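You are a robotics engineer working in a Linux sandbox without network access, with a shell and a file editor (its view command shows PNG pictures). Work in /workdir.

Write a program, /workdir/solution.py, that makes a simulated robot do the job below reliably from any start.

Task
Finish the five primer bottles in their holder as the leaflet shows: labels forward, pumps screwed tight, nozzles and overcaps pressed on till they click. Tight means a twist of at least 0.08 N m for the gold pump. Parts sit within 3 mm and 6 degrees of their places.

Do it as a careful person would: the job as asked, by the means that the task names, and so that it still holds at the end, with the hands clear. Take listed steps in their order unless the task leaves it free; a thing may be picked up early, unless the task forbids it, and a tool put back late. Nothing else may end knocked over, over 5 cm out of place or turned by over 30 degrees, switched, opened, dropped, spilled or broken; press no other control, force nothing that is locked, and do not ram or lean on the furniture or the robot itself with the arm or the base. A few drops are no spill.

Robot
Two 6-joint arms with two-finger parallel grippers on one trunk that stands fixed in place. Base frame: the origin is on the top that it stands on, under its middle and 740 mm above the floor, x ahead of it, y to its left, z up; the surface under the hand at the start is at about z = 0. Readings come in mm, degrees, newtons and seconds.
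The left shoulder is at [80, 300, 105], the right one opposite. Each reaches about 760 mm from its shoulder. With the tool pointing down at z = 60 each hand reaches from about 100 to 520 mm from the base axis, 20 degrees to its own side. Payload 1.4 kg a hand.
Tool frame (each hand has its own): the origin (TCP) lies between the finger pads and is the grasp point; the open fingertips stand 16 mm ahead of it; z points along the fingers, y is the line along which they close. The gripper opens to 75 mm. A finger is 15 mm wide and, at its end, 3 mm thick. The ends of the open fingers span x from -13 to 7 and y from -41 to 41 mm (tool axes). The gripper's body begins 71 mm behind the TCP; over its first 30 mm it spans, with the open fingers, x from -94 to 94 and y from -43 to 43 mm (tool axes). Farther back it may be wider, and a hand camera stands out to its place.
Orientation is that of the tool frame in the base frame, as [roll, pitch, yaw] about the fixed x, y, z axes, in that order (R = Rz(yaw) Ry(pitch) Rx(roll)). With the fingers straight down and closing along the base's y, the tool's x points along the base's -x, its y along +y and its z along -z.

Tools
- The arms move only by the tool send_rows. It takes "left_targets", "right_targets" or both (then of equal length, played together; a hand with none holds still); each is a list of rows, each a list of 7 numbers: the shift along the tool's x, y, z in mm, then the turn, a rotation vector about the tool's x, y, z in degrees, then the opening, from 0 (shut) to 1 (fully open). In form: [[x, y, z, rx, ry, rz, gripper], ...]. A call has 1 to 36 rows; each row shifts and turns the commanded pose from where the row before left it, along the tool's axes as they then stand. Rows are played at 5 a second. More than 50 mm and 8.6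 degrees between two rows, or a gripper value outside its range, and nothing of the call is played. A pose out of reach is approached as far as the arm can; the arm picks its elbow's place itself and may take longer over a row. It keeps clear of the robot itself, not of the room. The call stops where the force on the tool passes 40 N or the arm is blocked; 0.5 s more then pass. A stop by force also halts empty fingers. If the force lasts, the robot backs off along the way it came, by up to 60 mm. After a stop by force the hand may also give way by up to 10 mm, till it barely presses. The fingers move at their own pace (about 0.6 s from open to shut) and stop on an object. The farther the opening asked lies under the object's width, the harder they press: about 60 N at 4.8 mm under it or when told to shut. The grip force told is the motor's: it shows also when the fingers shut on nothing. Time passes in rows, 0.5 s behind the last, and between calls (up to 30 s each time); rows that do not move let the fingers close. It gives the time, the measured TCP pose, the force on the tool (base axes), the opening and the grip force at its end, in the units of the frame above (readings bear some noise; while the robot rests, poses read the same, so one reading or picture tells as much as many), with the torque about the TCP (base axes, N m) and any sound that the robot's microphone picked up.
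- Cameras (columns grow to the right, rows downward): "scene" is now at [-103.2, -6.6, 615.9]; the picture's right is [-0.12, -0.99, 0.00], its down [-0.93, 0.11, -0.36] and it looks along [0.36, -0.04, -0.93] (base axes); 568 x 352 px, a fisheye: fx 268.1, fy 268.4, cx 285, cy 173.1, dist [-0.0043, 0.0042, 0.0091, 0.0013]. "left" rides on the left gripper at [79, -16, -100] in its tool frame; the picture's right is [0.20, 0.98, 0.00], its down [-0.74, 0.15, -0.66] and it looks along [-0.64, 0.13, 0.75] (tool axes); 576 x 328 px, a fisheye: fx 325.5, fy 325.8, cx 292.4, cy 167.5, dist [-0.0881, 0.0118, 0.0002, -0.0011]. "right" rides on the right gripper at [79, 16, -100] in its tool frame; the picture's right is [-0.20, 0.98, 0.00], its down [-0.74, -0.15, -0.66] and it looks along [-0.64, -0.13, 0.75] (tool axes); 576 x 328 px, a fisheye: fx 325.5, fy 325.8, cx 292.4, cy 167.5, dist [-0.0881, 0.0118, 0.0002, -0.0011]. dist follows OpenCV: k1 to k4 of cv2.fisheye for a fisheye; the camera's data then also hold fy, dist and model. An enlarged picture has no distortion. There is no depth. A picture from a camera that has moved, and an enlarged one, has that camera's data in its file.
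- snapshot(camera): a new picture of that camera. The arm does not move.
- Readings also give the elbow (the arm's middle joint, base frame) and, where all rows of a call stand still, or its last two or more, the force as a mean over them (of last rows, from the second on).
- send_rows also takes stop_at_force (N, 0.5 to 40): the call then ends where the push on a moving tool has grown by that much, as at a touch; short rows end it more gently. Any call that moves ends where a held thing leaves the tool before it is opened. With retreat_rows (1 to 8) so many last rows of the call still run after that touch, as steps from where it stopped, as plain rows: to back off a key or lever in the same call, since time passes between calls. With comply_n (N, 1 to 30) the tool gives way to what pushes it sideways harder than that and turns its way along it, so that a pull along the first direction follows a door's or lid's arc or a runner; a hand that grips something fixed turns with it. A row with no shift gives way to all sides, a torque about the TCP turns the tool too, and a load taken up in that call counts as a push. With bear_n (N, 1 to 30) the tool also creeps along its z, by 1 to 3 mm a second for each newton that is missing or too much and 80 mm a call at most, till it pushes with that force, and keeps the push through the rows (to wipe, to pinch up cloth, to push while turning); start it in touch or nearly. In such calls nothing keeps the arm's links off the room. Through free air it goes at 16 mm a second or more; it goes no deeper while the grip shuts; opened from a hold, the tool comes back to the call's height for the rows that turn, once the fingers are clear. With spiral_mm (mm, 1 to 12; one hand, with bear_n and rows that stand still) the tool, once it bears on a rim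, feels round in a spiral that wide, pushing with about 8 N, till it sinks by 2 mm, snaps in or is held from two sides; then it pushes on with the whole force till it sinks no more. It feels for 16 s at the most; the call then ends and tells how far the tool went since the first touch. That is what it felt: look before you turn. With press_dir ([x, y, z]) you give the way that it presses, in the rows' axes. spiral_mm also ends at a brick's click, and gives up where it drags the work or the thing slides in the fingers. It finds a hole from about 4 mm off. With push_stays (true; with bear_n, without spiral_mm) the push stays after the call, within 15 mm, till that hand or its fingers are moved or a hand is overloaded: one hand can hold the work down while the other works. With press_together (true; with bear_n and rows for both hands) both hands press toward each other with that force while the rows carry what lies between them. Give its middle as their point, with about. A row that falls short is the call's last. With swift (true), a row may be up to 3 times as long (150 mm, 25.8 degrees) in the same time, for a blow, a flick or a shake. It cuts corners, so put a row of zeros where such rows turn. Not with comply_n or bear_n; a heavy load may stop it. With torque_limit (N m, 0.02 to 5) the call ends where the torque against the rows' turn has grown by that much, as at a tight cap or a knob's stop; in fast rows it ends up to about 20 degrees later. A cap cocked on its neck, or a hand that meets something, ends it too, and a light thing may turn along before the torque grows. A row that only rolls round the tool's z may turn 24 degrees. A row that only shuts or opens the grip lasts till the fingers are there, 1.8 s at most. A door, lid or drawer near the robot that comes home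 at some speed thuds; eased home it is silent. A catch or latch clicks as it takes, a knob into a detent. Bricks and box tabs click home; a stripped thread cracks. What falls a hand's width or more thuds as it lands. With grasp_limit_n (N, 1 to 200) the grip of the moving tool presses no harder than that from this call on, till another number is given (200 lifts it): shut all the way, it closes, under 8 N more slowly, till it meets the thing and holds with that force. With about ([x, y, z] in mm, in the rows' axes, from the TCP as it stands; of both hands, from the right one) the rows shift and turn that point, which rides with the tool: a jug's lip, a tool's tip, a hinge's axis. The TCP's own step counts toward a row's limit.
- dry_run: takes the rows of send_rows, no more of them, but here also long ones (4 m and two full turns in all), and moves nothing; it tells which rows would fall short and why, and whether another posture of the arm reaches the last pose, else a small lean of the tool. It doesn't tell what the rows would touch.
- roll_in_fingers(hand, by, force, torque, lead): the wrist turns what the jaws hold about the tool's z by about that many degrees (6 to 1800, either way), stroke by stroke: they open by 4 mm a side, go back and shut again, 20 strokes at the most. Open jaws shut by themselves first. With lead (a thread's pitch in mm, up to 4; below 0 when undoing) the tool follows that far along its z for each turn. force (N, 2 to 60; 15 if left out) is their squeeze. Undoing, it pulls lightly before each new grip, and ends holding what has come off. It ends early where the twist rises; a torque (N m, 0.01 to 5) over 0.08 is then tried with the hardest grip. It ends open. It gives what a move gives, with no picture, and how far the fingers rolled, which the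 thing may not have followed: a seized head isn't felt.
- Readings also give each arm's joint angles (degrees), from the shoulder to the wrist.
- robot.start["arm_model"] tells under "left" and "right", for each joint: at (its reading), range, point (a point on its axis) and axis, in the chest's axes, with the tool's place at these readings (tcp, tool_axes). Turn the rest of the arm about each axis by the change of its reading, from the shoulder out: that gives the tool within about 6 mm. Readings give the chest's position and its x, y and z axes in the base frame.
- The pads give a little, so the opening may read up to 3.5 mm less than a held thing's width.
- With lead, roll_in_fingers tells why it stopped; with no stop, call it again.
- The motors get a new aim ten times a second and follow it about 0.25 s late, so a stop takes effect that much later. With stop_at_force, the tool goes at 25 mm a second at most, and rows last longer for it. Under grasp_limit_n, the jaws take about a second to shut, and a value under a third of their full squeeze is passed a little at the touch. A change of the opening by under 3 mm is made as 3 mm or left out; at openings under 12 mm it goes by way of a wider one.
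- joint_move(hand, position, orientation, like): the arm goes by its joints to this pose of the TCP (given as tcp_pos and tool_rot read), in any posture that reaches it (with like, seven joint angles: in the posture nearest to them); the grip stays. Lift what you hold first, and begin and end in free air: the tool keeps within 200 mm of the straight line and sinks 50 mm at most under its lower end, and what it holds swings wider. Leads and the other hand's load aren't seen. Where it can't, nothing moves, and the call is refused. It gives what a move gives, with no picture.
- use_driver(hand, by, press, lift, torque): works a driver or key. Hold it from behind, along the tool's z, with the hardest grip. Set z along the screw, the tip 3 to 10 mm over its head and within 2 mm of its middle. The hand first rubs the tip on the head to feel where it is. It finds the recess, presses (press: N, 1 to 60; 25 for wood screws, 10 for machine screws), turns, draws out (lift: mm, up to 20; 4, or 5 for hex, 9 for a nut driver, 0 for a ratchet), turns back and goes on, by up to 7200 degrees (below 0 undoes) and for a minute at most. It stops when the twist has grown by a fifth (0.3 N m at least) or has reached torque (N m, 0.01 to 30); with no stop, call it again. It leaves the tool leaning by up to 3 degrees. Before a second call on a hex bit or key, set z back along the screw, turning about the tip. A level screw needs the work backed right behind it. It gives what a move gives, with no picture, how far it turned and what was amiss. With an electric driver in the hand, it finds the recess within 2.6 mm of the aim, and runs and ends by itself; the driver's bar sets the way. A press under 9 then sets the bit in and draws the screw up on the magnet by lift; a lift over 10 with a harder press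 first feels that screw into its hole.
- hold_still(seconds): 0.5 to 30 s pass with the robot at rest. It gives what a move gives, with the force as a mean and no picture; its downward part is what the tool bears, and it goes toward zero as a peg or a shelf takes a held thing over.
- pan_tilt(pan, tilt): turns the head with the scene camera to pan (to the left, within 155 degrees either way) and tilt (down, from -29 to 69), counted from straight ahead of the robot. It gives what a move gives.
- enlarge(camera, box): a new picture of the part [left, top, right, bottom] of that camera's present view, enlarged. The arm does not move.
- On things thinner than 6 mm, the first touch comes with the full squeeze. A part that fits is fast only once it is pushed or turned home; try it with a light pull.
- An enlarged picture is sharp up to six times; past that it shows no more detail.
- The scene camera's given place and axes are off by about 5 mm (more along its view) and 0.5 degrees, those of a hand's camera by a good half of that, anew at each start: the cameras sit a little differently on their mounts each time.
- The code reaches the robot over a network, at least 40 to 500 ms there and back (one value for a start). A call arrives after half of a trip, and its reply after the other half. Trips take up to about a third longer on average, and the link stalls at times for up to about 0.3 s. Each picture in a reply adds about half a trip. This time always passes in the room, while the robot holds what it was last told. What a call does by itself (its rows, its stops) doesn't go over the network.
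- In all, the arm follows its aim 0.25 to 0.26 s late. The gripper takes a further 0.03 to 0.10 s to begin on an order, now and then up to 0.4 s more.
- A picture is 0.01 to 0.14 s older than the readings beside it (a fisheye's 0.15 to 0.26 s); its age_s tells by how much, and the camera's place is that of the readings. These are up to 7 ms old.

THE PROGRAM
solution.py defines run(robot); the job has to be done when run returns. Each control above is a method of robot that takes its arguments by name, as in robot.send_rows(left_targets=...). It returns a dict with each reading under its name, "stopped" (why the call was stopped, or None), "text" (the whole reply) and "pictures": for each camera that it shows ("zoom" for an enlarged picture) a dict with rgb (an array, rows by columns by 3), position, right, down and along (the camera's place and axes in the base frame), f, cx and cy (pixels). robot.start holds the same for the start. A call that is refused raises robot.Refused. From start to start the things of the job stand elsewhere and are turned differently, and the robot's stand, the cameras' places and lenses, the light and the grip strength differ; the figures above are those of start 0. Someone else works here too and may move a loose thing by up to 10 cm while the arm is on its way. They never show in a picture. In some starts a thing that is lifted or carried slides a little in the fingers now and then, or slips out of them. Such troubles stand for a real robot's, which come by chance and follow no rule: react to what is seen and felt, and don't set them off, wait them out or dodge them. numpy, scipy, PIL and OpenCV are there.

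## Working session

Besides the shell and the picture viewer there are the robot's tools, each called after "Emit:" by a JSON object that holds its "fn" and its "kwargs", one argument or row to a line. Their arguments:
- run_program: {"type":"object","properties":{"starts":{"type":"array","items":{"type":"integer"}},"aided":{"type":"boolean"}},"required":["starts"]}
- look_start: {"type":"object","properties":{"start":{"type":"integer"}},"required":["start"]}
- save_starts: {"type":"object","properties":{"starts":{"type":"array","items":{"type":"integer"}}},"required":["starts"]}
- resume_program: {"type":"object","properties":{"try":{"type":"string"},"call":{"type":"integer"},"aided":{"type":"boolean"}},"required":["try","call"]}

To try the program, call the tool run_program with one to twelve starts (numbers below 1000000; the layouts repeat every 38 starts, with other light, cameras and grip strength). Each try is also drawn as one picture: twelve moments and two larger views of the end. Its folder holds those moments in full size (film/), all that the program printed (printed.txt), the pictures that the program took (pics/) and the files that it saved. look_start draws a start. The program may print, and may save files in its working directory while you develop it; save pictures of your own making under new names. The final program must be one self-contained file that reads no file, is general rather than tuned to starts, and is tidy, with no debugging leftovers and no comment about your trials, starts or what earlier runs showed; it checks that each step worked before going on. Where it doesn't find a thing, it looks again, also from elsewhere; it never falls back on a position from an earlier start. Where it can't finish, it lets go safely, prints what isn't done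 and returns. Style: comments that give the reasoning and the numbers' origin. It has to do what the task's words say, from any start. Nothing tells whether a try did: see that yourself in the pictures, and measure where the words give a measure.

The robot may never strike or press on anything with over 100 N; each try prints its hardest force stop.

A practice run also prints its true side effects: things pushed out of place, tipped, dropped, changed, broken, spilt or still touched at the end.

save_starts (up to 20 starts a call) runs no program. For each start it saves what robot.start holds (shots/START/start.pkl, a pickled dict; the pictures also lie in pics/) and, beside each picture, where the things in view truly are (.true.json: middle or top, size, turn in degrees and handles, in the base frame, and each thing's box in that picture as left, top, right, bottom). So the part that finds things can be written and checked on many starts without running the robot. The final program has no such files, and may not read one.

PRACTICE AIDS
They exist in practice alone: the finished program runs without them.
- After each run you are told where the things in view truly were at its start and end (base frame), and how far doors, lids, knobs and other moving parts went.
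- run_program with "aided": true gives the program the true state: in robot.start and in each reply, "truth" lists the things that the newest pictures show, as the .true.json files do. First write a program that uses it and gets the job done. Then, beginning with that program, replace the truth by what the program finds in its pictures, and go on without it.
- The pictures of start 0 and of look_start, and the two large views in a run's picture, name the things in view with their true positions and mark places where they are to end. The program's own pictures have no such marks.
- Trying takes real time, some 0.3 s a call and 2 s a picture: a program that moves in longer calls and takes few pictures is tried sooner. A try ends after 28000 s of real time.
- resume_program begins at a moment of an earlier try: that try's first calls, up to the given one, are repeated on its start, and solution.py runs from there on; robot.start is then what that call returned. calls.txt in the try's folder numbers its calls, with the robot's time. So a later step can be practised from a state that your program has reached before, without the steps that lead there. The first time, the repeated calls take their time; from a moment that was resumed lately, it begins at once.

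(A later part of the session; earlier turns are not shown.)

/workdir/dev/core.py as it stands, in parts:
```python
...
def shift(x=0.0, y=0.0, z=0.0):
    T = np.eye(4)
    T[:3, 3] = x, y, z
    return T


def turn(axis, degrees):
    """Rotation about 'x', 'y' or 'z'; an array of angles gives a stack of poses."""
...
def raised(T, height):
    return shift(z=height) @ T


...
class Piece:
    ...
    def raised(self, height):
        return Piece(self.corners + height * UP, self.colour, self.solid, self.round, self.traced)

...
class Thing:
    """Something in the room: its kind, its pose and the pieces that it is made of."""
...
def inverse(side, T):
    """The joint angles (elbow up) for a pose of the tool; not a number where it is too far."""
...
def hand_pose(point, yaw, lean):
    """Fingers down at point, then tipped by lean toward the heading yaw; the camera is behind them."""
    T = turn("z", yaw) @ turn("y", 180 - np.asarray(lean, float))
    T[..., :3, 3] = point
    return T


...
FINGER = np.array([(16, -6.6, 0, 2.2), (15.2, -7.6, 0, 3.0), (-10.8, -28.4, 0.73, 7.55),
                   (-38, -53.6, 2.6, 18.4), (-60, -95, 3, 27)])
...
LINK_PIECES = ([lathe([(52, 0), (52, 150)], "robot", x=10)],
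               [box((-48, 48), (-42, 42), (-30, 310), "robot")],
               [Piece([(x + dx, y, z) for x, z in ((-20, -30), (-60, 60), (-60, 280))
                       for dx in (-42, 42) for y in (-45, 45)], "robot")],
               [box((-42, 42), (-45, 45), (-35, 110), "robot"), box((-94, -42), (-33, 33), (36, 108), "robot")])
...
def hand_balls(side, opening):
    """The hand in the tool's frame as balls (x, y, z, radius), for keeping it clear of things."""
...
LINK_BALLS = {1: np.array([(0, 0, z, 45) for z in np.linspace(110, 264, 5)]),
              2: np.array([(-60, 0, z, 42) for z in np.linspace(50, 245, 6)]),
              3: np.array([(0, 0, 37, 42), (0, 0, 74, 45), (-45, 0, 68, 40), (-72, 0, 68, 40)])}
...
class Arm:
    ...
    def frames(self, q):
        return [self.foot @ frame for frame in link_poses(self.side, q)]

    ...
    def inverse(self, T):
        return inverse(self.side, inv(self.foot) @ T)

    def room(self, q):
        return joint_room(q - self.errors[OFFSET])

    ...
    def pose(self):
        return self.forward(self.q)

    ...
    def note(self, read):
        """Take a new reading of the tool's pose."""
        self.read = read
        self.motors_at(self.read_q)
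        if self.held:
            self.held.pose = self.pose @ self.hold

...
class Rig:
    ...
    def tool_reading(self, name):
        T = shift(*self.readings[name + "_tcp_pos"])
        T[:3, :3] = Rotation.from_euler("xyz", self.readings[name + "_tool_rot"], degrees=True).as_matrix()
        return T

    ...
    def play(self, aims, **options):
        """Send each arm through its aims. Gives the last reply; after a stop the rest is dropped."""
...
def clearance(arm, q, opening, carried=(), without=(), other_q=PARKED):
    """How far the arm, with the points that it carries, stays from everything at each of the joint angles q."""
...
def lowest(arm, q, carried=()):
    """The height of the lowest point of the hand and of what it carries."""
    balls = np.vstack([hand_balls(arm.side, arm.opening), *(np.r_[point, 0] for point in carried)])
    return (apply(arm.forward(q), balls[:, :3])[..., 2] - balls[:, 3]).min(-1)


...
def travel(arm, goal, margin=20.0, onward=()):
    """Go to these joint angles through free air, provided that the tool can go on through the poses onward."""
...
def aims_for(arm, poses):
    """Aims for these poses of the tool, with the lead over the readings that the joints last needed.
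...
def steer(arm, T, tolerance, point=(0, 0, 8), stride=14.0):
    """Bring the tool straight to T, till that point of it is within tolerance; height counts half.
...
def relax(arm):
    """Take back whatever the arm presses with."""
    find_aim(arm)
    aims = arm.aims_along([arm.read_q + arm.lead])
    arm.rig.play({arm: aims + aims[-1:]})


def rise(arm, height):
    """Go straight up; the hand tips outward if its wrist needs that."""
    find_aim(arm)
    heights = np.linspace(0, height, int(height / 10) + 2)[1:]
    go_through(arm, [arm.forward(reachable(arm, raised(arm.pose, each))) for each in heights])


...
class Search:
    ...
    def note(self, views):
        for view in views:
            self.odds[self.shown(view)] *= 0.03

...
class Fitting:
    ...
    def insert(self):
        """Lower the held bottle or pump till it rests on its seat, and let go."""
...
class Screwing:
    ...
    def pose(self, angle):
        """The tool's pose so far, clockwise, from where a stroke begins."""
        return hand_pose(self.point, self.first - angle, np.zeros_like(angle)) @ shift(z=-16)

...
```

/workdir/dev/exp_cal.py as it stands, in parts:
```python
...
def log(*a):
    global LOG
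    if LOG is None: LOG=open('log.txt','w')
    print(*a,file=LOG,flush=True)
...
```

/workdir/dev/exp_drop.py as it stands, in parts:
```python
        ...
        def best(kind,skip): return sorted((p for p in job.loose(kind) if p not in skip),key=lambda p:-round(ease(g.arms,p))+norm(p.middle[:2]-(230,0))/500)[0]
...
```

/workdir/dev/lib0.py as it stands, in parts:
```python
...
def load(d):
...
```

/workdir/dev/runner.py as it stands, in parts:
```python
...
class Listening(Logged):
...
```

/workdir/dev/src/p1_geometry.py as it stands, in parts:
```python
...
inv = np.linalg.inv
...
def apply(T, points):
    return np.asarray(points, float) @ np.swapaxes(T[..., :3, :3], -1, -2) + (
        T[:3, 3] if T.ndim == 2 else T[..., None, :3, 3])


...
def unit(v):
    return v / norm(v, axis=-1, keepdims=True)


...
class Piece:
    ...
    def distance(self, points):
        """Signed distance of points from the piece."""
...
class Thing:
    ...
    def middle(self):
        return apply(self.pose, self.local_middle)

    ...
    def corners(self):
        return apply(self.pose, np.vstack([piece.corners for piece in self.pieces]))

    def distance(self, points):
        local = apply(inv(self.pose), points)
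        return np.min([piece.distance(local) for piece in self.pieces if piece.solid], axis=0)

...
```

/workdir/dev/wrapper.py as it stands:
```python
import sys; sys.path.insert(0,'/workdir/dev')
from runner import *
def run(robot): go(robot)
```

View /workdir/pics/a.png

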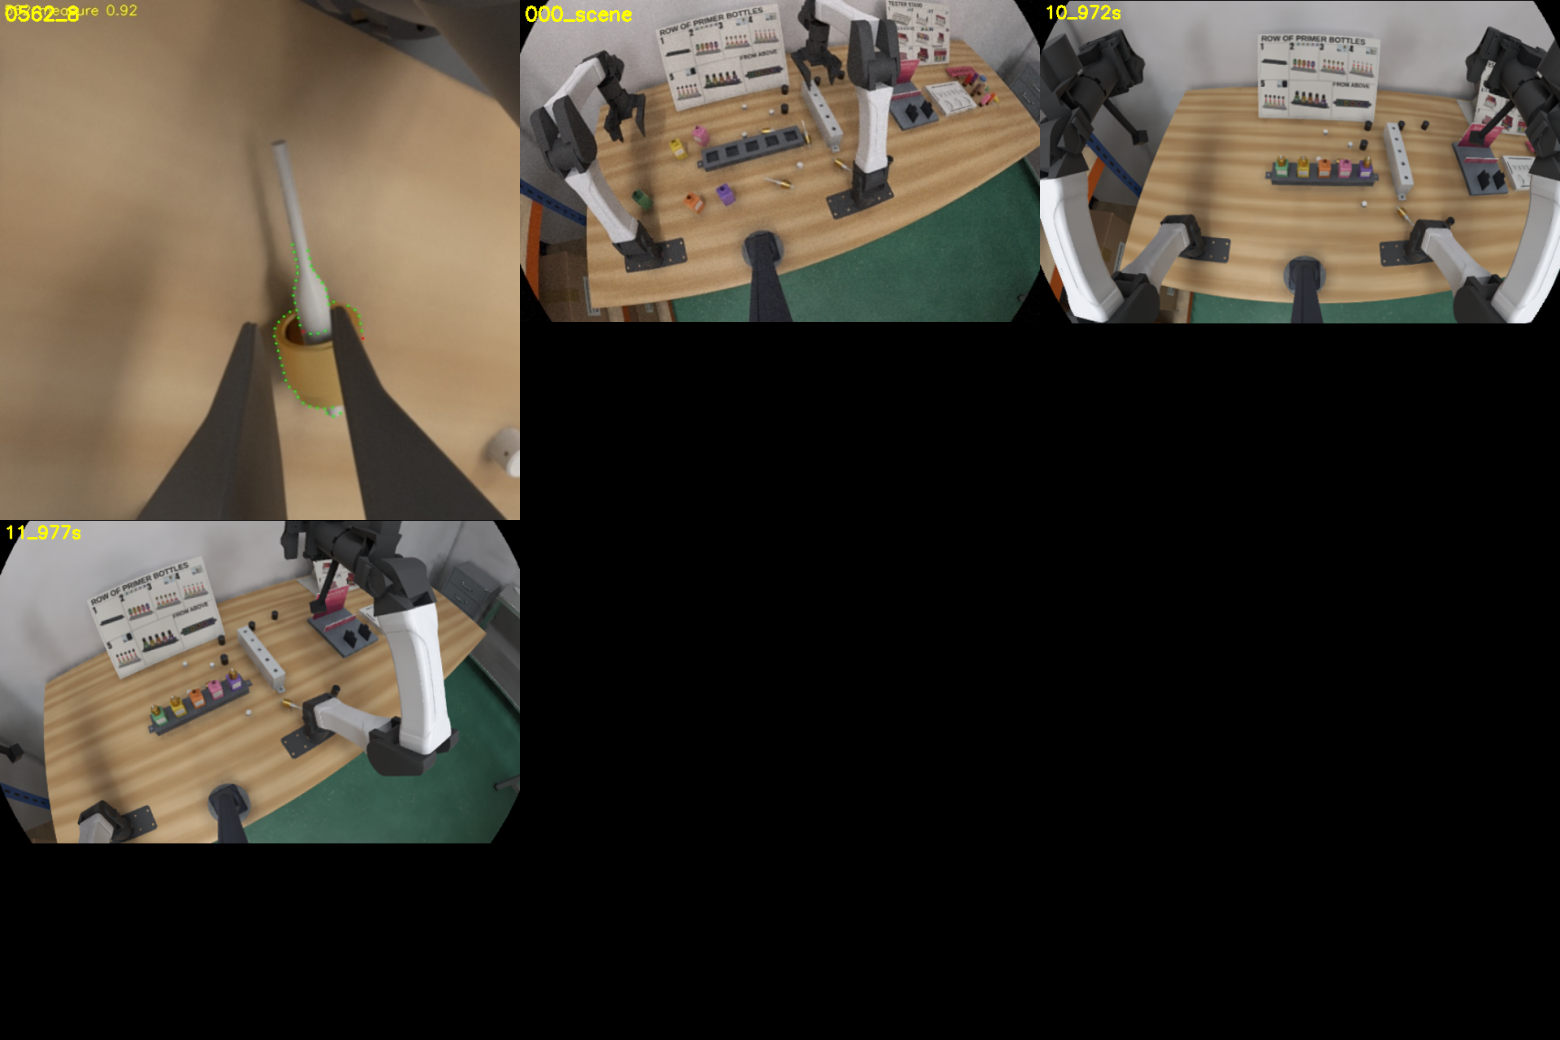

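```bash
cd /workdir/dev; cat > t55.py <<'E'
from runner import *
d='/workdir/runs/033_start2'; L={e['n']:e for e in pickle.load(open(d+'/log.pkl','rb'))}
job=pickle.load(open(f'{d}/ck557.pkl','rb')); g=job.rig; arm=g.arms[1]
g.readings=L[571]['reply']; arm.note(g.tool_reading('right')); print(arm.pose.round(2),arm.q)
b=hand_balls(-1,14.6); P=apply(arm.pose,b[:,:3])
for t in g.things:
    dd=t.distance(P)-b[:,3]; k=dd.argmin()
    if dd[k]<25: print(t.kind,t.middle.round(),dd[k].round(1),b[k],P[k].round())
print('bench',(P[:,2]-b[:,3]).min())
fr=arm.frames(arm.q)
for k in (0,1):
    dd=LINK_PIECES[k][0].distance(apply(inv(fr[k]),P))-b[:,3]; print(k,dd.min(),b[dd.argmin()],P[dd.argmin()])
F=np.array(g.readings['right_ft_force']); M=np.array(g.readings['right_wrist_torque'])*1000
r=np.cross(F,M)/(F@F)
for t in range(-80,200,30):
    p=arm.pose[:3,3]+r+t*unit(F); print(p.round(),apply(inv(arm.pose),p).round())
rack=[t for t in g.things if t.kind=='rack'][0]; print(rack.corners().min(0),rack.corners().max(0))
E
python t55.py; grep -n "rack" src/p1_geometry.py src/p2_vision.py | head
```

```text
[[  -0.8   -0.5   -0.2  144.6]
 [  -0.6    0.8    0.3 -307.2]
 [  -0.     0.4   -0.9   26.4]
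 [   0.     0.     0.     1. ]] [-13.3 -13.4 143.6  68.6  74.7 -50.3]
rack [ 359. -294.   29.] 4.6 [-68.  -19.2 -52.   11.9] [ 222. -300.   66.]
pump [ 157. -291.   12.] 3.7 [-9.1 -9.2 11.   1.9] [ 154. -305.   13.]
bench 7.945014038987073
0 4.830783819219058 [ 5.   8.9 14.5  1.6] [ 132.6 -298.6   16.6]
1 -0.19457459378699404 [ -5.4  19.2 -52.   11.9] [ 150.8 -306.8   81.7]
[ 276. -265.   -5.] [-132.  -49.   13.]
[ 268. -278.   21.] [-118.  -44.  -13.]
[ 260. -290.   47.] [-104.  -39.  -40.]
[ 251. -303.   73.] [-90. -34. -66.]
[ 243. -315.   99.] [-77. -28. -92.]
[ 235. -328.  125.] [ -63.  -23. -118.]
[ 227. -340.  151.] [ -49.  -18. -144.]
[ 219. -353.  177.] [ -35.  -13. -170.]
[ 211. -366.  203.] [ -22.   -7. -196.]
[ 202. -378.  229.] [  -8.   -2. -223.]
[ 215.  -315.1    0. ] [ 503.1 -273.9   58.1]
src/p1_geometry.py:177:SHAPES["rack"] = [box((-120.1, 120.1), (-20, 20), (0, 58.1), "white"),
```

```bash
cd /workdir/dev; cat > t55.py <<'E'
from runner import *
import glob
run,n,side=sys.argv[1],int(sys.argv[2]),int(sys.argv[3])
d='/workdir/runs/'+run; L={e['n']:e for e in pickle.load(open(d+'/log.pkl','rb'))}
c=max(k for k in (int(x.split('ck')[-1][:-4]) for x in glob.glob(d+'/ck*')) if k<=n)
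job=pickle.load(open(f'{d}/ck{c}.pkl','rb')); g=job.rig; arm=g.arms[side]; nm=arm.name
for k in range(n-9,n+2):
    r=L[k]['reply']
    if nm+'_ft_force' in r: print(k,L[k]['name'],r[nm+'_tcp_pos'],r[nm+'_ft_force'],r[nm+'_wrist_torque'],r[nm+'_gripper_width'])
g.readings=L[n]['reply']; arm.note(g.tool_reading(nm))
np.set_printoptions(precision=3,suppress=True); print(arm.pose,arm.q)
b=hand_balls(arm.side,arm.width); P=apply(arm.pose,b[:,:3])
for t in g.things:
    dd=t.distance(P)-b[:,3]; k=dd.argmin()
    if dd[k]<25: print(t.kind,t.middle.round(),dd[k].round(1),b[k],P[k].round())
print('bench',(P[:,2]-b[:,3]).min())
fr=arm.frames(arm.q)
for k,each in LINK_BALLS.items():
    Q=apply(fr[k],each[:,:3])
    for t in g.things:
        dd=t.distance(Q)-each[:,3]
        if dd.min()<25: print('link',k,t.kind,dd.min().round(1))
F=np.array(g.readings[nm+'_ft_force']); M=np.array(g.readings[nm+'_wrist_torque'])*1000
r=np.cross(F,M)/(F@F)
for t in range(-80,130,30):
    p=arm.pose[:3,3]+r+t*unit(F); print(p.round(),apply(inv(arm.pose),p).round())
E
python t55.py 033_start2 571 1; python t55.py 033_start6 1254 1;  grep -n -B8 "met something" /workdir/runs/033_start6/log.txt | cut -c1-250
```

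```text
563 send_rows [151.8, -320.9, 64.3] [-0.6, -1.3, 0.2] [-0.03, -0.02, 0.01] 14.6
564 send_rows [148.9, -317.8, 53.7] [0.8, -1.1, -0.4] [-0.03, 0.01, 0.0] 14.6
565 send_rows [146.8, -312.8, 43.9] [1.1, -2.0, 0.5] [-0.02, 0.03, 0.06] 14.6
566 send_rows [143.4, -309.4, 32.7] [0.8, -2.0, -0.3] [-0.03, -0.03, 0.02] 14.6
567 send_rows [141.4, -306.4, 26.5] [0.2, -2.8, 7.0] [0.13, -0.78, -0.17] 14.4
568 send_rows [141.5, -306.1, 26.0] [-0.7, -4.5, 7.3] [0.23, -0.69, -0.24] 14.6
569 send_rows [141.4, -306.1, 26.1] [-2.3, -4.4, 9.2] [0.3, -1.1, -0.43] 14.6
570 send_rows [141.4, -306.1, 26.1] [-3.0, -4.1, 8.9] [0.19, -1.02, -0.34] 14.4
571 send_rows [141.4, -306.1, 26.2] [-2.6, -4.0, 8.3] [0.21, -1.03, -0.37] 14.4
572 send_rows [141.3, -306.1, 26.5] [-2.7, -0.8, 4.9] [0.02, -0.45, -0.16] 14.6
[[  -0.823   -0.521   -0.226  144.644]
 [  -0.568    0.754    0.331 -307.202]
 [  -0.002    0.4     -0.916   26.353]
 [   0.       0.       0.       1.   ]] [-13.267 -13.428 143.575  68.614  74.73  -50.258]
rack [ 359. -294.   29.] 4.6 [-68.009 -19.136 -52.     11.936] [ 222. -300.   67.]
pump [ 157. -291.   12.] 3.6 [-9.092 -9.068 11.     1.867] [ 154. -305.   13.]
bench 7.9850491769171805
[ 276. -265.   -5.] [-132.  -49.   13.]
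[ 268. -278.   21.] [-118.  -44.  -13.]
[ 260. -290.   47.] [-104.  -39.  -40.]
[ 251. -303.   73.] [-90. -34. -66.]
[ 243. -315.   99.] [-77. -28. -92.]
[ 235. -328.  125.] [ -63.  -23. -118.]
[ 227. -340.  151.] [ -49.  -18. -144.]
1245 send_rows [443.4, -115.8, 64.9] [-1.2, -0.8, 1.2] [0.03, 0.01, 0.05] 26.4
1246 send_rows [447.4, -112.2, 54.7] [0.8, -1.1, 1.5] [0.0, 0.02, 0.05] 26.4
1247 send_rows [445.5, -112.1, 50.4] [7.3, 3.6, 1.3] [0.03, 0.01, 0.01] 26.4
1248 send_rows [444.8, -111.6, 52.1] [-0.5, -0.1, -0.8] [0.05, -0.03, 0.04] 26.4
1249 send_rows [446.5, -111.2, 56.7] [0.5, 0.9, -0.2] [0.0, 0.03, 0.01] 26.4
1250 send_rows [450.0, -110.4, 52.0] [0.8, -0.5, 1.1] [0.03, -0.02, -0.03] 26.4
1251 send_rows [451.4, -113.1, 32.2] [-0.5, -0.9, -0.2] [-0.02, 0.03, -0.05] 26.4
1252 send_rows [456.1, -113.0, 24.4] [-2.2, 0.0, 1.6] [0.11, -0.31, -0.01] 26.4
1253 send_rows [456.8, -112.7, 23.8] [-1.2, 1.0, 1.7] [0.0, -0.21, -0.04] 26.4
1254 send_rows [456.8, -113.0, 23.7] [-1.0, 0.5, 3.6] [0.04, -0.35, 0.03] 26.4
1255 send_rows [456.8, -112.8, 23.6] [-1.3, -0.7, 4.0] [0.09, -0.43, -0.01] 26.4
[[  -0.955    0.136    0.264  453.284]
 [   0.132    0.991   -0.03  -112.855]
 [  -0.266    0.006   -0.964   21.683]
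 [   0.       0.       0.       1.   ]] [25.563 35.35  82.258 50.211 97.518 32.605]
rack [ 309. -187.   29.] 16.1 [-21.042 -25.136 -52.     11.936] [ 456. -139.   77.]
leaflet [572.  51. 144.] 14.1 [-68.009  25.136 -52.     11.936] [508. -95.  90.]
nozzle [ 456. -117.    5.] 1.4 [  2.092 -14.761  14.5     1.561] [ 453. -128.    7.]
bench 4.730234274983295
[ 564. -111.  -31.] [-92.  16.  80.]
[ 556. -107.   -3.] [-91.  19.  51.]
[ 548. -103.   26.] [-91.  22.  21.]
[540. -99.  54.] [-90.  25.  -9.]
[532. -95.  83.] [-90.  28. -39.]
[524. -91. 112.] [-89.  32. -69.]
[516. -87. 140.] [-89.  35. -99.]
363-  [1235] push aim -8 left 3.9 force 7.5 
364-  [1236] push aim -19 left 2.6 force 9.3 
365-  [1237] push aim -29 left 1.4 force 12.7 
366-  [1238] push aim -39 left -2.4 force 15.9 SNAP
367-checkpoint 1241
368-== [1243 2095s 2138r] nozzle(456,-117,5|0) r slant15 bank0 w16 s11.3 -> 3 [3, 3, 3, 2, 2]
369-  [1244] measure nozzle score 0.99 seen 1.00 moved [-1.1  2.6 -0.7 -0.  -0.1 -1.9]
370-  lags 2 1 5 7 5 7 6 10 13 15
371:!! [1254 2109s 2148r] the right hand has met something | stopped=None 
372-  File "core.py", line 2404, in step pick(move) ~~~~^^^^^^
373-  File "core.py", line 1933, in pick grasp(move) ~~~~~^^^^^^
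374-  File "core.py", line 1910, in grasp steer(arm, T, 0.8) ~~~~~^^^^^^^^^^^^^
375:  File "core.py", line 1075, in steer raise Blocked(f"the {arm.name} hand has met something")
```

```bash
cd /workdir/dev; cat > exp_hull.py <<'E'
from runner import *
def run(robot):
    robot=Listening(robot); robot.views=[]
    job=pickle.load(open('/workdir/runs/033_start2/ck79.pkl','rb')); g=job.rig; g.robot=robot; g.readings=robot.start
    g.things+= [Thing('green',shift(221,298,0)),Thing('yellow',shift(355,167,0))]
    arm=g.arms[0]; out=[]
    try:
        for opening,lean,bank in [(15,0,0),(15,-30,0),(15,-38,0),(15,-45,0),(15,-55,0),(15,-70,0),(15,-30,25),(15,-45,25),(15,-30,-25),(15,-45,-25),(15,-20,40),(15,0,50),(15,0,65),
                                  (45,-45,0),(45,-30,25),(45,-45,25),(45,0,50),(45,0,65),(15,45,0),(15,58,0),(15,70,0),(15,55,25),(15,55,-25)]:
            b=hand_balls(1,float(opening)); best=None
            for x,y in ((400,400),(440,380),(360,430),(480,400)):
              for yaw in range(0,360,10):
                T=hand_pose((x,y,0),yaw,lean)@turn('x',bank); T=raised(T,-(apply(T,b[:,:3])[:,2]-b[:,3]).min())
                q=arm.inverse(np.array([T,raised(T,45)])); room=arm.room(q).min()
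                if room>3:
                    s=min(room,15)+min(clearance(arm,q[1:],float(opening))[0],20)
                    if best is None or s>best[0]: best=(s,T)
            if best is None: log('none',opening,lean,bank); continue
            T=best[1]; arm.opening=float(opening)
            try:
                travel(arm,arm.inverse(raised(T,45))); steer(arm,raised(T,26),1.5); rec=[]
                for h in np.arange(24,-14,-2.5):
                    r=g.play({arm:aims_for(arm,[raised(T,h)]*2)}); z=arm.pose[2,3]-T[2,3]; rec.append((h,z,r['left_ft_force'],r['left_wrist_torque'],arm.pose))
                    if z-h>6.5: break
                log(opening,lean,bank,'model gap at end %.1f'%lowest(arm,arm.q),[(round(a,1),round(c,1),round(F[2],1)) for a,c,F,*_ in rec[-5:]],rec[-1][3])
                out.append((opening,lean,bank,rec)); relax(arm); rise(arm,40)
            except Trouble as t: log('trouble',opening,lean,bank,t)
    finally: pickle.dump(out,open('hull.pkl','wb'))
E
cat > /workdir/solution.py <<'E'
import sys; sys.path.insert(0,'/workdir/dev')
from exp_hull import run
E
```

```text
(no output)
```

Emit:
{"fn": "resume_program", "kwargs": {
  "try": "033_start2",
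  "call": 79
}}

```text
start 2: the program ran to its end; ended at 672 s after 449 calls; force stops 0; side effects: none; picture: runs/034_start2/film.png
truly, at the start (base frame, mm): green primer bottle middle [221.0, 301.0, 38.0], turned -141.0 degrees; yellow primer bottle middle [354.0, 171.0, 38.0], turned -74.0 degrees; orange primer bottle middle [169.0, 143.0, 38.0], turned -46.0 degrees; pink primer bottle middle [380.0, 93.0, 38.0], turned 50.0 degrees; purple primer bottle middle [168.0, 54.0, 38.0], turned 17.0 degrees; gold pump middle [171.0, -92.0, 12.0], turned 144.0 degrees; white nozzle middle [358.0, -38.0, 7.0], turned 173.0 degrees; round overcap middle [134.0, -428.0, 15.0], turned 128.0 degrees; gold pump middle [273.0, -452.0, 12.0], turned -38.0 degrees; white nozzle middle [473.0, -63.0, 7.0], turned -166.0 degrees; round overcap middle [514.0, -345.0, 15.0], turned 165.0 degrees; gold pump middle [160.0, -288.0, 12.0], turned 125.0 degrees; white nozzle middle [421.0, -144.0, 7.0], turned 167.0 degrees; round overcap middle [416.0, -188.0, 15.0], turned 153.0 degrees; gold pump middle [298.0, -218.0, 21.0], turned -153.0 degrees; round overcap middle [504.0, -217.0, 15.0], turned 91.0 degrees
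truly, at the end (base frame, mm): green primer bottle middle [221.0, 301.0, 38.0], turned -141.0 degrees; yellow primer bottle middle [354.0, 171.0, 38.0], turned -74.0 degrees; orange primer bottle middle [169.0, 143.0, 38.0], turned -46.0 degrees; pink primer bottle middle [380.0, 93.0, 38.0], turned 50.0 degrees; purple primer bottle middle [168.0, 54.0, 38.0], turned 17.0 degrees; gold pump middle [171.0, -92.0, 12.0], turned 144.0 degrees; round overcap middle [134.0, -428.0, 15.0], turned 128.0 degrees; gold pump middle [273.0, -452.0, 12.0], turned -38.0 degrees; white nozzle middle [473.0, -63.0, 7.0], turned -166.0 degrees; round overcap middle [514.0, -345.0, 15.0], turned 165.0 degrees; gold pump middle [160.0, -288.0, 12.0], turned 125.0 degrees; round overcap middle [416.0, -188.0, 15.0], turned 153.0 degrees; gold pump middle [298.0, -218.0, 21.0], turned -153.0 degrees; round overcap middle [504.0, -217.0, 15.0], turned 91.0 degrees; gold pump middle [343.0, -125.0, 12.0], turned 173.0 degrees; round overcap middle [524.0, -452.0, 15.0], turned 52.0 degrees
```

```bash
cd /workdir/dev; cp wrapper.py ../solution.py; sed 's/np.float64//g' /workdir/runs/034_start2/log.txt | cut -c1-260
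```

```text
15 0 0 model gap at end -0.6 [((1.5), (1.1), 2.2), ((-1.0), (0.9), 3.1), ((-3.5), (-0.6), 4.5), ((-6.0), (-0.6), 5.4), ((-8.5), (-0.6), 5.9)] [0.01, 0.01, 0.0]
15 -30 0 model gap at end -0.2 [((1.5), (1.4), 1.0), ((-1.0), (0.7), 4.6), ((-3.5), (0.5), 2.9), ((-6.0), (0.2), 4.3), ((-8.5), (-0.2), 3.7)] [-0.11, 0.08, -0.05]
15 -38 0 model gap at end 0.6 [((4.0), (5.4), 0.8), ((1.5), (3.5), 0.9), ((-1.0), (1.9), 0.6), ((-3.5), (0.7), 2.4), ((-6.0), (0.6), 5.1)] [-0.67, 0.24, 0.03]
15 -45 0 model gap at end 5.3 [((9.0), (8.9), 1.5), ((6.5), (7.1), 4.1), ((4.0), (6.5), 3.6), ((1.5), (6.6), 6.2), ((-1.0), (5.9), 8.1)] [-0.85, 0.15, -0.16]
15 -55 0 model gap at end 5.9 [((9.0), (9.7), 1.0), ((6.5), (7.7), 2.0), ((4.0), (7.1), 3.8), ((1.5), (6.5), 4.9), ((-1.0), (6.5), 6.8)] [-0.66, 0.18, -0.06]
15 -70 0 model gap at end 1.1 [((4.0), (5.5), 1.0), ((1.5), (2.8), -0.1), ((-1.0), (2.1), 2.0), ((-3.5), (1.7), 2.8), ((-6.0), (1.4), 4.0)] [-0.49, 0.04, 0.11]
15 -30 25 model gap at end 0.9 [((4.0), (5.3), 1.5), ((1.5), (2.9), 3.0), ((-1.0), (1.8), 1.7), ((-3.5), (1.1), 3.2), ((-6.0), (0.9), 6.5)] [-0.07, 0.22, -0.01]
15 -45 25 model gap at end 5.1 [((6.5), (6.6), 0.6), ((4.0), (6.3), 3.6), ((1.5), (5.4), 4.0), ((-1.0), (5.3), 4.9), ((-3.5), (5.1), 6.9)] [-0.88, 0.06, -0.06]
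15 -30 -25 model gap at end 1.6 [((4.0), (3.7), 1.5), ((1.5), (2.6), -0.9), ((-1.0), (1.8), 2.4), ((-3.5), (1.5), 4.1), ((-6.0), (1.5), 4.9)] [-0.04, 0.1, -0.01]
15 -45 -25 model gap at end 5.8 [((9.0), (9.0), 1.1), ((6.5), (7.3), 0.8), ((4.0), (6.9), 4.5), ((1.5), (6.7), 7.2), ((-1.0), (6.6), 7.7)] [-0.81, 0.49, -0.26]
15 -20 40 model gap at end 1.1 [((4.0), (3.2), 1.2), ((1.5), (2.1), 1.1), ((-1.0), (0.8), 1.2), ((-3.5), (0.7), 3.8), ((-6.0), (1.1), 3.0)] [0.08, 0.1, 0.01]
15 0 50 model gap at end 0.7 [((4.0), (4.3), 2.5), ((1.5), (2.3), 2.3), ((-1.0), (2.1), 2.4), ((-3.5), (1.0), 2.9), ((-6.0), (0.6), 5.2)] [0.0, 0.13, 0.04]
15 0 65 model gap at end -1.2 [((4.0), (3.3), 0.2), ((1.5), (2.7), 0.0), ((-1.0), (1.6), 1.6), ((-3.5), (1.1), 4.1), ((-6.0), (0.8), 3.3)] [-0.01, 0.04, 0.1]
45 -45 0 model gap at end 5.5 [((9.0), (10.3), 0.3), ((6.5), (7.5), -0.1), ((4.0), (6.5), 3.6), ((1.5), (5.9), 3.6), ((-1.0), (5.6), 6.8)] [-0.75, 0.38, 0.15]
45 -30 25 model gap at end 0.4 [((1.5), (3.1), 1.3), ((-1.0), (1.3), 3.0), ((-3.5), (1.2), 2.9), ((-6.0), (0.4), 4.7), ((-8.5), (0.4), 5.5)] [-0.04, 0.21, -0.01]
45 -45 25 model gap at end 7.6 [((9.0), (9.5), 1.6), ((6.5), (8.6), 3.2), ((4.0), (8.0), 3.9), ((1.5), (8.0), 5.1), ((-1.0), (7.7), 6.5)] [-0.81, -0.05, -0.13]
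45 0 50 model gap at end 0.6 [((4.0), (4.5), 2.2), ((1.5), (2.3), 0.5), ((-1.0), (1.6), 1.5), ((-3.5), (0.9), 2.6), ((-6.0), (0.7), 4.1)] [0.07, 0.18, 0.07]
45 0 65 model gap at end 0.2 [((1.5), (1.4), 3.2), ((-1.0), (1.5), 1.0), ((-3.5), (0.6), 4.4), ((-6.0), (0.2), 4.8), ((-8.5), (0.1), 3.8)] [0.02, 0.08, 0.02]
15 45 0 model gap at end 0.7 [((4.0), (4.8), 0.9), ((1.5), (2.2), 1.0), ((-1.0), (1.5), 4.1), ((-3.5), (1.4), 6.8), ((-6.0), (0.7), 8.6)] [-0.02, 0.06, -0.02]
15 58 0 model gap at end -8.3 [((-3.5), (-4.1), 0.0), ((-6.0), (-6.5), 0.1), ((-8.5), (-8.1), 4.1), ((-11.0), (-8.0), 7.5), ((-13.5), (-8.7), 10.8)] [-0.1, 1.9, -0.13]
15 70 0 model gap at end -7.1 [((-3.5), (-2.8), 0.4), ((-6.0), (-5.6), 1.1), ((-8.5), (-6.3), 7.0), ((-11.0), (-6.9), 8.7), ((-13.5), (-6.6), 12.2)] [-0.1, 2.11, -0.08]
15 55 25 model gap at end -7.7 [((-3.5), (-1.4), 1.4), ((-6.0), (-3.8), 0.1), ((-8.5), (-6.7), 2.1), ((-11.0), (-6.9), 3.2), ((-13.5), (-7.4), 6.1)] [0.24, 0.78, -0.18]
15 55 -25 model gap at end -9.9 [((-3.5), (-3.3), 0.5), ((-6.0), (-6.0), 1.3), ((-8.5), (-7.3), 0.1), ((-11.0), (-9.9), 4.0), ((-13.5), (-10.6), 5.1)] [-0.55, 0.73, 0.06]
```

```bash
cd /workdir/dev; cat > t56.py <<'E'
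from runner import *
np.set_printoptions(precision=2,suppress=True)
out=pickle.load(open('/workdir/runs/034_start2/hull.pkl','rb')); A=[];B=[]
for opening,lean,bank,rec in out:
    P=rec[-2][4]; d=-P[2,:3]; h=P[2,3]-0.6
    F=np.mean([r[2] for r in rec[-3:]],0); M=np.mean([r[3] for r in rec[-3:]],0)*1000
    r=np.array([-M[1],M[0],0])/F[2]; r[2]=-P[2,3]
    b=hand_balls(1,float(opening))
    print(opening,lean,bank,d,'h %.1f'%h,'model %.1f'%(b[:,:3]@d+b[:,3]).max(),'contact~',(P[:3,:3].T@r).round())
E
python t56.py
```

```text
15 0 0 [-0.  0.  1.] h 14.9 model 16.1 contact~ [-1.  4. 15.]
15 -30 0 [-0.51  0.    0.86] h 17.0 model 17.4 contact~ [-36.  -7.  -1.]
15 -38 0 [-0.62 -0.01  0.79] h 17.2 model 17.1 contact~ [-92. -22. -50.]
15 -45 0 [-0.71 -0.    0.7 ] h 29.2 model 23.6 contact~ [-113.    7.  -71.]
15 -55 0 [-0.82 -0.    0.57] h 46.0 model 40.6 contact~ [-99. -14. -60.]
15 -70 0 [-0.94 -0.01  0.34] h 69.6 model 68.8 contact~ [-109.  -12.  -96.]
15 -30 25 [-0.51  0.36  0.78] h 20.1 model 19.5 contact~ [-23.  37.  -6.]
15 -45 25 [-0.71  0.3   0.64] h 39.9 model 35.2 contact~ [-109.   33.  -72.]
15 -30 -25 [-0.51 -0.37  0.78] h 20.5 model 19.5 contact~ [-20. -25.   3.]
15 -45 -25 [-0.71 -0.29  0.64] h 41.3 model 35.7 contact~ [-114.  -36.  -78.]
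15 -20 40 [-0.35  0.61  0.71] h 19.8 model 19.7 contact~ [-14.  25.   0.]
15 0 50 [0.   0.77 0.64] h 18.3 model 17.8 contact~ [ 9. 30. -7.]
15 0 65 [0.01 0.91 0.4 ] h 16.4 model 17.5 contact~ [-8. 20. -4.]
45 -45 0 [-0.71  0.    0.71] h 28.6 model 23.4 contact~ [-106.  -32.  -65.]
45 -30 25 [-0.51  0.37  0.78] h 24.9 model 25.1 contact~ [-33.  38.  -7.]
45 -45 25 [-0.71  0.29  0.64] h 44.6 model 37.2 contact~ [-108.   42.  -69.]
45 0 50 [0.   0.77 0.63] h 29.6 model 29.4 contact~ [ -1.  53. -18.]
45 0 65 [0.   0.92 0.4 ] h 29.1 model 29.4 contact~ [-3. 35. -6.]
15 45 0 [ 0.71 -0.01  0.71] h 16.2 model 15.4 contact~ [16.  1.  8.]
15 58 0 [ 0.85 -0.    0.53] h 29.2 model 37.6 contact~ [ 127.   -9. -147.]
15 70 0 [0.94 0.   0.34] h 59.2 model 66.9 contact~ [ 118.   -8. -149.]
15 55 25 [0.82 0.24 0.52] h 24.5 model 32.4 contact~ [ 123.   -6. -143.]
15 55 -25 [ 0.82 -0.24  0.52] h 30.2 model 40.2 contact~ [ 112.  -29. -130.]
```

```bash
cd /workdir/dev; cat > exp_hull2.py <<'E'
from runner import *
def run(robot):
    robot=Listening(robot); robot.views=[]
    job=pickle.load(open('/workdir/runs/033_start2/ck79.pkl','rb')); g=job.rig; g.robot=robot; g.readings=robot.start
    g.things+= [Thing('overcap',shift(514,-345,0))]
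    arm=g.arms[1]; rack=[t for t in g.things if t.kind=='rack'][0]
    for opening,s in [(15,20),(15,30),(15,42),(15,55),(15,68),(15,80),(15,90)]:
        T=rack.pose@hand_pose((30,-20-s,58.1),90,0)
        z0=np.interp(s,(6.6,93.5),(16,-52.5)); arm.opening=float(opening); T=raised(T,z0)
        try:
            travel(arm,arm.inverse(raised(T,35))); steer(arm,raised(T,10),0.8); rec=[]
            for h in np.arange(8,-26,-2.):
                r=g.play({arm:aims_for(arm,[raised(T,h)]*2)}); z=arm.pose[2,3]-T[2,3]
                e=apply(inv(arm.pose),apply(rack.pose,(30,-20,58.1)))
                rec.append((float(h),round(float(z),1),float(round(e[0],1)),float(round(e[2],1)),r['right_ft_force'][2]))
                if z-h>6: break
            log(s,'hull z %.1f'%z0,'mine %.1f'%np.interp(s,-FINGER[:,1],FINGER[:,0]),rec[-6:]); relax(arm); rise(arm,30)
        except Trouble as t: log('trouble',s,t)
E
cat > /workdir/solution.py <<'E'
import sys; sys.path.insert(0,'/workdir/dev')
from exp_hull2 import run
E
```

```text
(no output)
```

Emit:
{"fn": "resume_program", "kwargs": {
  "try": "033_start2",
  "call": 79
}}

```text
start 2: the program ran to its end; ended at 272 s after 147 calls; force stops 0; side effects: none; picture: runs/035_start2/film.png
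truly, at the start (base frame, mm): green primer bottle middle [221.0, 301.0, 38.0], turned -141.0 degrees; yellow primer bottle middle [354.0, 171.0, 38.0], turned -74.0 degrees; orange primer bottle middle [169.0, 143.0, 38.0], turned -46.0 degrees; pink primer bottle middle [380.0, 93.0, 38.0], turned 50.0 degrees; purple primer bottle middle [168.0, 54.0, 38.0], turned 17.0 degrees; gold pump middle [171.0, -92.0, 12.0], turned 144.0 degrees; white nozzle middle [358.0, -38.0, 7.0], turned 173.0 degrees; round overcap middle [134.0, -428.0, 15.0], turned 128.0 degrees; gold pump middle [273.0, -452.0, 12.0], turned -38.0 degrees; white nozzle middle [473.0, -63.0, 7.0], turned -166.0 degrees; round overcap middle [514.0, -345.0, 15.0], turned 165.0 degrees; gold pump middle [160.0, -288.0, 12.0], turned 125.0 degrees; white nozzle middle [421.0, -144.0, 7.0], turned 167.0 degrees; round overcap middle [416.0, -188.0, 15.0], turned 153.0 degrees; gold pump middle [298.0, -218.0, 21.0], turned -153.0 degrees; round overcap middle [504.0, -217.0, 15.0], turned 91.0 degrees
truly, at the end (base frame, mm): green primer bottle middle [221.0, 301.0, 38.0], turned -141.0 degrees; yellow primer bottle middle [354.0, 171.0, 38.0], turned -74.0 degrees; orange primer bottle middle [169.0, 143.0, 38.0], turned -46.0 degrees; pink primer bottle middle [380.0, 93.0, 38.0], turned 50.0 degrees; purple primer bottle middle [168.0, 54.0, 38.0], turned 17.0 degrees; gold pump middle [171.0, -92.0, 12.0], turned 144.0 degrees; round overcap middle [134.0, -428.0, 15.0], turned 128.0 degrees; gold pump middle [273.0, -452.0, 12.0], turned -38.0 degrees; round overcap middle [514.0, -345.0, 15.0], turned 165.0 degrees; gold pump middle [160.0, -288.0, 12.0], turned 125.0 degrees; round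 overcap middle [416.0, -188.0, 15.0], turned 153.0 degrees; gold pump middle [298.0, -218.0, 21.0], turned -153.0 degrees; round overcap middle [504.0, -217.0, 15.0], turned 91.0 degrees; gold pump middle [343.0, -125.0, 12.0], turned 173.0 degrees; white nozzle middle [122.0, -385.0, 7.0], turned 1.0 degrees; round overcap middle [524.0, -452.0, 15.0], turned 52.0 degrees
```

```bash
cd /workdir/dev; cp wrapper.py ../solution.py; sed 's/np.float64//g' /workdir/runs/035_start2/log.txt | cut -c1-300
```

```text
20 hull z 5.4 mine -0.3 [(-2.0, -0.6, -20.1, 4.8, 1.1), (-4.0, -2.9, -20.1, 2.5, 0.8), (-6.0, -3.5, -20.1, 1.9, 1.9), (-8.0, -4.3, -20.4, 1.1, 4.0), (-10.0, -5.5, -20.5, -0.2, 3.5), (-12.0, -5.7, -20.7, -0.4, 4.0)]
30 hull z -2.4 mine -12.5 [(-10.0, -7.9, -30.3, -10.3, 1.5), (-12.0, -9.5, -31.0, -12.0, 3.0), (-14.0, -9.8, -31.3, -12.4, 2.8), (-16.0, -11.1, -32.1, -13.8, 3.3), (-18.0, -12.2, -32.6, -15.0, 2.2), (-20.0, -12.5, -32.9, -15.3, 4.6)]
42 hull z -11.9 mine -25.5 [(-8.0, -4.6, -41.4, -16.6, -1.4), (-10.0, -6.4, -41.5, -18.3, 0.5), (-12.0, -8.4, -41.5, -20.3, 0.1), (-14.0, -9.6, -41.4, -21.5, 2.0), (-16.0, -10.0, -41.6, -22.0, 3.2), (-18.0, -11.4, -42.3, -23.6, 3.5)]
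55 hull z -22.2 mine -38.7 [(-12.0, -11.7, -55.8, -33.6, 1.3), (-14.0, -12.7, -55.8, -34.5, 2.1), (-16.0, -13.1, -55.8, -34.9, 2.3), (-18.0, -14.1, -56.2, -36.0, 4.8), (-20.0, -14.6, -56.2, -36.5, 5.1), (-22.0, -15.4, -56.2, -37.3, 5.9)]
68 hull z -32.4 mine -45.7 [(-6.0, -3.7, -67.6, -36.2, 0.6), (-8.0, -5.8, -67.6, -38.3, 0.8), (-10.0, -7.7, -67.6, -40.1, 0.7), (-12.0, -8.9, -67.7, -41.3, 2.6), (-14.0, -9.7, -67.6, -42.2, 3.1), (-16.0, -9.8, -67.7, -42.3, 2.6)]
80 hull z -41.9 mine -52.0 [(2.0, 5.8, -79.8, -36.1, 0.8), (0.0, 3.6, -79.7, -38.4, 0.6), (-2.0, 1.7, -79.6, -40.3, 2.0), (-4.0, -0.0, -79.7, -42.0, 2.0), (-6.0, -0.8, -79.7, -42.8, 2.5), (-8.0, -1.1, -79.7, -43.1, 3.5)]
90 hull z -49.7 mine -57.3 [(8.0, 9.6, -90.2, -40.2, -0.4), (6.0, 9.7, -90.3, -40.2, 1.0), (4.0, 7.7, -90.6, -42.3, 1.8), (2.0, 7.5, -90.6, -42.5, 3.7), (0.0, 6.7, -90.5, -43.3, 2.6)]
```

```bash
cd /workdir/dev; cat src/p6_calibration.py | sed -n 1,169p; python - <<'E'
import json
t=json.load(open('/workdir/shots/6/pics/000_scene.true.json')) if __import__('os').path.exists('/workdir/shots/6/pics/000_scene.true.json') else None
print(str(t)[:300])
E
ls /workdir/shots/6 /workdir/shots/6/pics
```

```text
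# ======================================================================================
# Calibration: where the links and cameras truly are, from views of the bolted holder and rack
# ======================================================================================

def flat_pose(x, y, yaw):
    return shift(x, y) @ turn("z", yaw)


def locate(view, thing, others, reach, twists=(0.0,)):
    """Slide a thing, at its height, by up to reach mm to where it matches the view best."""
    best_score, best_pose = -1.0, thing.pose
    for twist in twists:
        turned = thing.at(moved(thing.pose, (0, 0, 0, 0, 0, twist), thing.middle))
        score, pixels = best_shift(view, turned, others, reach * view.scale(thing.middle))
        if score > best_score:
            middle = view.on_level(view.project(thing.middle) + pixels, thing.middle[2])
            best_score, best_pose = score, shift(*middle - thing.middle) @ turned.pose
    return best_pose


class Sighting:
    """One view of a mark; it tells how the mark would seem to lie there if given values were true."""

    def __init__(self, rig, arm, view, columns):
        self.arm, self.columns, self.believed = arm, columns, view.pose
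        if arm is None:
            self.given = view.pose @ inv(rig.head_error)
        else:
            self.read_q, self.play = arm.read_q, arm.play
            self.torques = gravity_torques(arm.side, self.read_q)
        self.pose = self.pivot = self.whiten = None

    def seeming_pose(self, values):
        if self.arm is None:
            camera = self.given @ step(values[:6])
        else:
            q = self.read_q + values[OFFSET] + values[FLEX] * self.torques - values[PLAY] * self.play
            tool = moved(forward(self.arm.side, q), values[FOOT], arm_base(self.arm.side))
            camera = tool @ self.arm.given_mount @ step(values[MOUNT])
        return self.believed @ inv(camera) @ flat_pose(*values[-3:])

    def miss(self, values):
        """The twist from the measured to the seeming pose, and its slopes by the values."""
        values = values[self.columns]
        twists = np.array([motion_between(self.pose, self.seeming_pose(values + nudge), self.pivot)
                           for nudge in 0.01 * np.eye(len(values) + 1, len(values), -1)])
        return twists[0], (twists[1:] - twists[0]).T / 0.01


class FingerSighting(Sighting):
    """A view of the hand's own open fingers, which tells how its camera sits."""

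    def __init__(self, arm, view, columns):
        self.arm, self.columns, self.believed = arm, columns[MOUNT], view.pose

    def seeming_pose(self, values):
        return self.believed @ inv(self.arm.given_mount @ step(values))


class Calibration:
    """One least-squares fit of both arms' errors, the head camera's mount and the marks' places."""

    def __init__(self, rig, marks):
        self.rig, self.marks, self.sightings = rig, marks, []
        groups = [(arm, ERROR_MEAN, ERROR_SPREAD) for arm in rig.arms] + [(None, np.zeros(6), (3, 3, 5, 0.35, 0.35, 0.35))]
        groups += [(mark, twist_of(mark.pose)[[0, 1, 5]], (12, 12, 2)) for mark in marks]
        owners, means, spreads = zip(*groups)
        ends = np.cumsum([len(mean) for mean in means])
        self.columns = {owner: np.arange(end - len(mean), end) for owner, mean, end in zip(owners, means, ends)}
        self.mean, self.spread = np.concatenate(means), np.concatenate(spreads)
        self.values, self.covariance = self.mean.copy(), np.diag(self.spread ** 2)

    def sight(self, arm, view):
        """Measure each mark that the view shows, and refit. Tells whether any was found."""
        found = False
        for mark in self.marks:
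            if view.shows(view.project(apply(mark.pose, mark.pieces[0].corners))).sum() < 3:
                continue
            seen = Sighting(self.rig, arm, view, np.r_[self.columns[arm], self.columns[mark]])
            expected = mark.at(seen.seeming_pose(self.values[seen.columns]))
            seen.pose, seen.pivot = expected.pose, expected.middle
            slopes = seen.miss(self.values)[1]
            doubt = np.sqrt(np.diag(slopes @ self.covariance[np.ix_(seen.columns, seen.columns)] @ slopes.T))
            twists = np.arange(-int(doubt[5]), int(doubt[5]) + 1) * 2.2
            others = [thing for thing in self.rig.things if thing is not mark]
            start = locate(view, expected, others, 3 + 3 * doubt[:3].max(), twists)
            fit = Fit([view], expected, others, 3 * doubt + (3, 3, 3, 1, 1, 1), reach=5 + doubt.max(), start=start)
            if fit.score > 0.6 and fit.seen > 0.35:
                # Besides the fit's own doubt, a camera is about 0.25 mm and 0.06 degrees off the model.
                lever = np.eye(6)
                lever[:3, 3:] = np.radians(np.cross(np.eye(3), fit.pivot - view.eye)).T
                noise = fit.covariance + lever @ np.diag([0.25 ** 2] * 3 + [0.06 ** 2] * 3) @ lever.T
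                seen.pose, seen.whiten = fit.pose, inv(np.linalg.cholesky(noise))
                self.sightings.append(seen)
                self.solve()
                found = True
        return found

    def sight_fingers(self, arm):
        fingers = Thing("fingers", arm.pose, finger_pieces(arm.width))
        tips = apply(arm.pose, (0, 0, 8))
        view = self.rig.look(arm, around(tips, 62))
        view.robot_parts = []
        pixels = best_shift(view, fingers, [], 7 * view.scale(tips))[1]
        start = shift(*view.pose[:3, :2] @ pixels / view.scale(tips)) @ fingers.pose
        fit = Fit([view], fingers, [], (4, 4, 4, 1, 1, 1), reach=8, pivot=tips, start=start)
        if fit.score > 0.75:
            seen = FingerSighting(arm, view, self.columns[arm])
            noise = fit.covariance + np.diag([0.15 ** 2] * 3 + [0.3 ** 2] * 3)
            seen.pose, seen.pivot, seen.whiten = fit.pose, tips, inv(np.linalg.cholesky(noise))
            self.sightings.append(seen)
            self.solve()
        return fit.score > 0.75

    def solve(self):
        for careful in (False, True):
            normal = np.diag(self.spread ** -2.0)
            pull = normal @ (self.mean - self.values)
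            for seen in self.sightings:
                miss, slopes = (seen.whiten @ each for each in seen.miss(self.values))
                weight = 1 / (1 + miss @ miss / 60) if careful else 1.0  # a false match must not count
                normal[np.ix_(seen.columns, seen.columns)] += weight * slopes.T @ slopes
                pull[seen.columns] -= weight * slopes.T @ miss
            self.covariance = inv(normal)
            self.values = self.values + self.covariance @ pull
        for arm in self.rig.arms:
            arm.set_errors(self.values[self.columns[arm]])
        self.rig.head_error = step(self.values[self.columns[None]])
        for mark in self.marks:
            mark.pose = flat_pose(*self.values[self.columns[mark]])

    def postures(self, arm):
        """Many postures, well above everything, in which the arm's camera faces one of the marks."""
        dice, count = np.random.default_rng(1), 3000
        targets = np.array([mark.middle for mark in self.marks])[dice.integers(len(self.marks), size=count)]
        q = dice.uniform((-60, -30, 50, 10, 50, -100), (110, 60, 140, 82, 130, 100), (count * 20, 6))
        cameras = arm.forward(q) @ arm.mount
        to_target = np.repeat(targets, 20, axis=0) - cameras[:, :3, 3]
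        local = np.einsum("nij,ni->nj", cameras[:, :3, :3], unit(to_target))
        # The fingers fill the lower part of the picture, so the mark belongs above its middle.
        good = (abs(local[:, 0]) < 0.25) & (abs(local[:, 1] + 0.13) < 0.13) & (local[:, 2] > 0)
        good &= (norm(to_target, axis=1) < 460) & (unit(to_target)[:, 2] < -0.55)
        q, distances = q[good], norm(to_target[good], axis=1)
        clear = (clearance(arm, q, FULL_OPENING) > 40) & (lowest(arm, q) > OVER_PARTS + 20)
        return q[clear], distances[clear]

    def run(self, arm, views=9):
        """Look at the marks from postures as unlike as can be; at first from afar, as errors are large."""
        q, distances = self.postures(arm)
        unlikeness, used, finger_views = distances - 2 * abs(q[:, 4:] - (90, 0)).sum(1), [], 0
        for _ in range(views + 5):
            if len(used) == views:
                return
            best = unlikeness.argmax()
            unlikeness[norm(q - q[best], axis=1) < 20] = -np.inf
            try:
                travel(arm, q[best], margin=35.0)
            except Trouble:
                continue
            if self.sight(arm, self.rig.look(arm, np.vstack([mark.corners() for mark in self.marks]))):
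                used.append(q[best])
                if len(used) > 2 and finger_views < 3:
                    finger_views += self.sight_fingers(arm)
                apart = norm((q[:, None] - used) * (1, 1.3, 1.3, 1, 1.2, 0.5), axis=2).min(1) - 0.12 * distances
                unlikeness = np.where(np.isinf(unlikeness), unlikeness, apart)
        if len(used) < 5:
            raise Trouble(f"the {arm.name} camera did not find the holder")
{'time_s': 0.0, 'things': [{'name': 'green primer bottle', 'centre': [149.0, 142.0, 38.0], 'size': [34.0, 34.0, 76.0], 'yaw': -10.0, 'tilt': 0, 'foot_top_z': [0.0, 76.0], 'box': [209, 160, 229, 183]}, {'name': 'yellow primer bottle', 'centre': [340.0, 408.0, 38.0], 'size': [34.0, 34.0, 76.0], 'yaw':
/workdir/shots/6:
pics
start.pkl

/workdir/shots/6/pics:
000_left.json
000_left.png
000_left.true.json
000_right.json
000_right.png
000_right.true.json
000_scene.json
000_scene.png
000_scene.true.json
```

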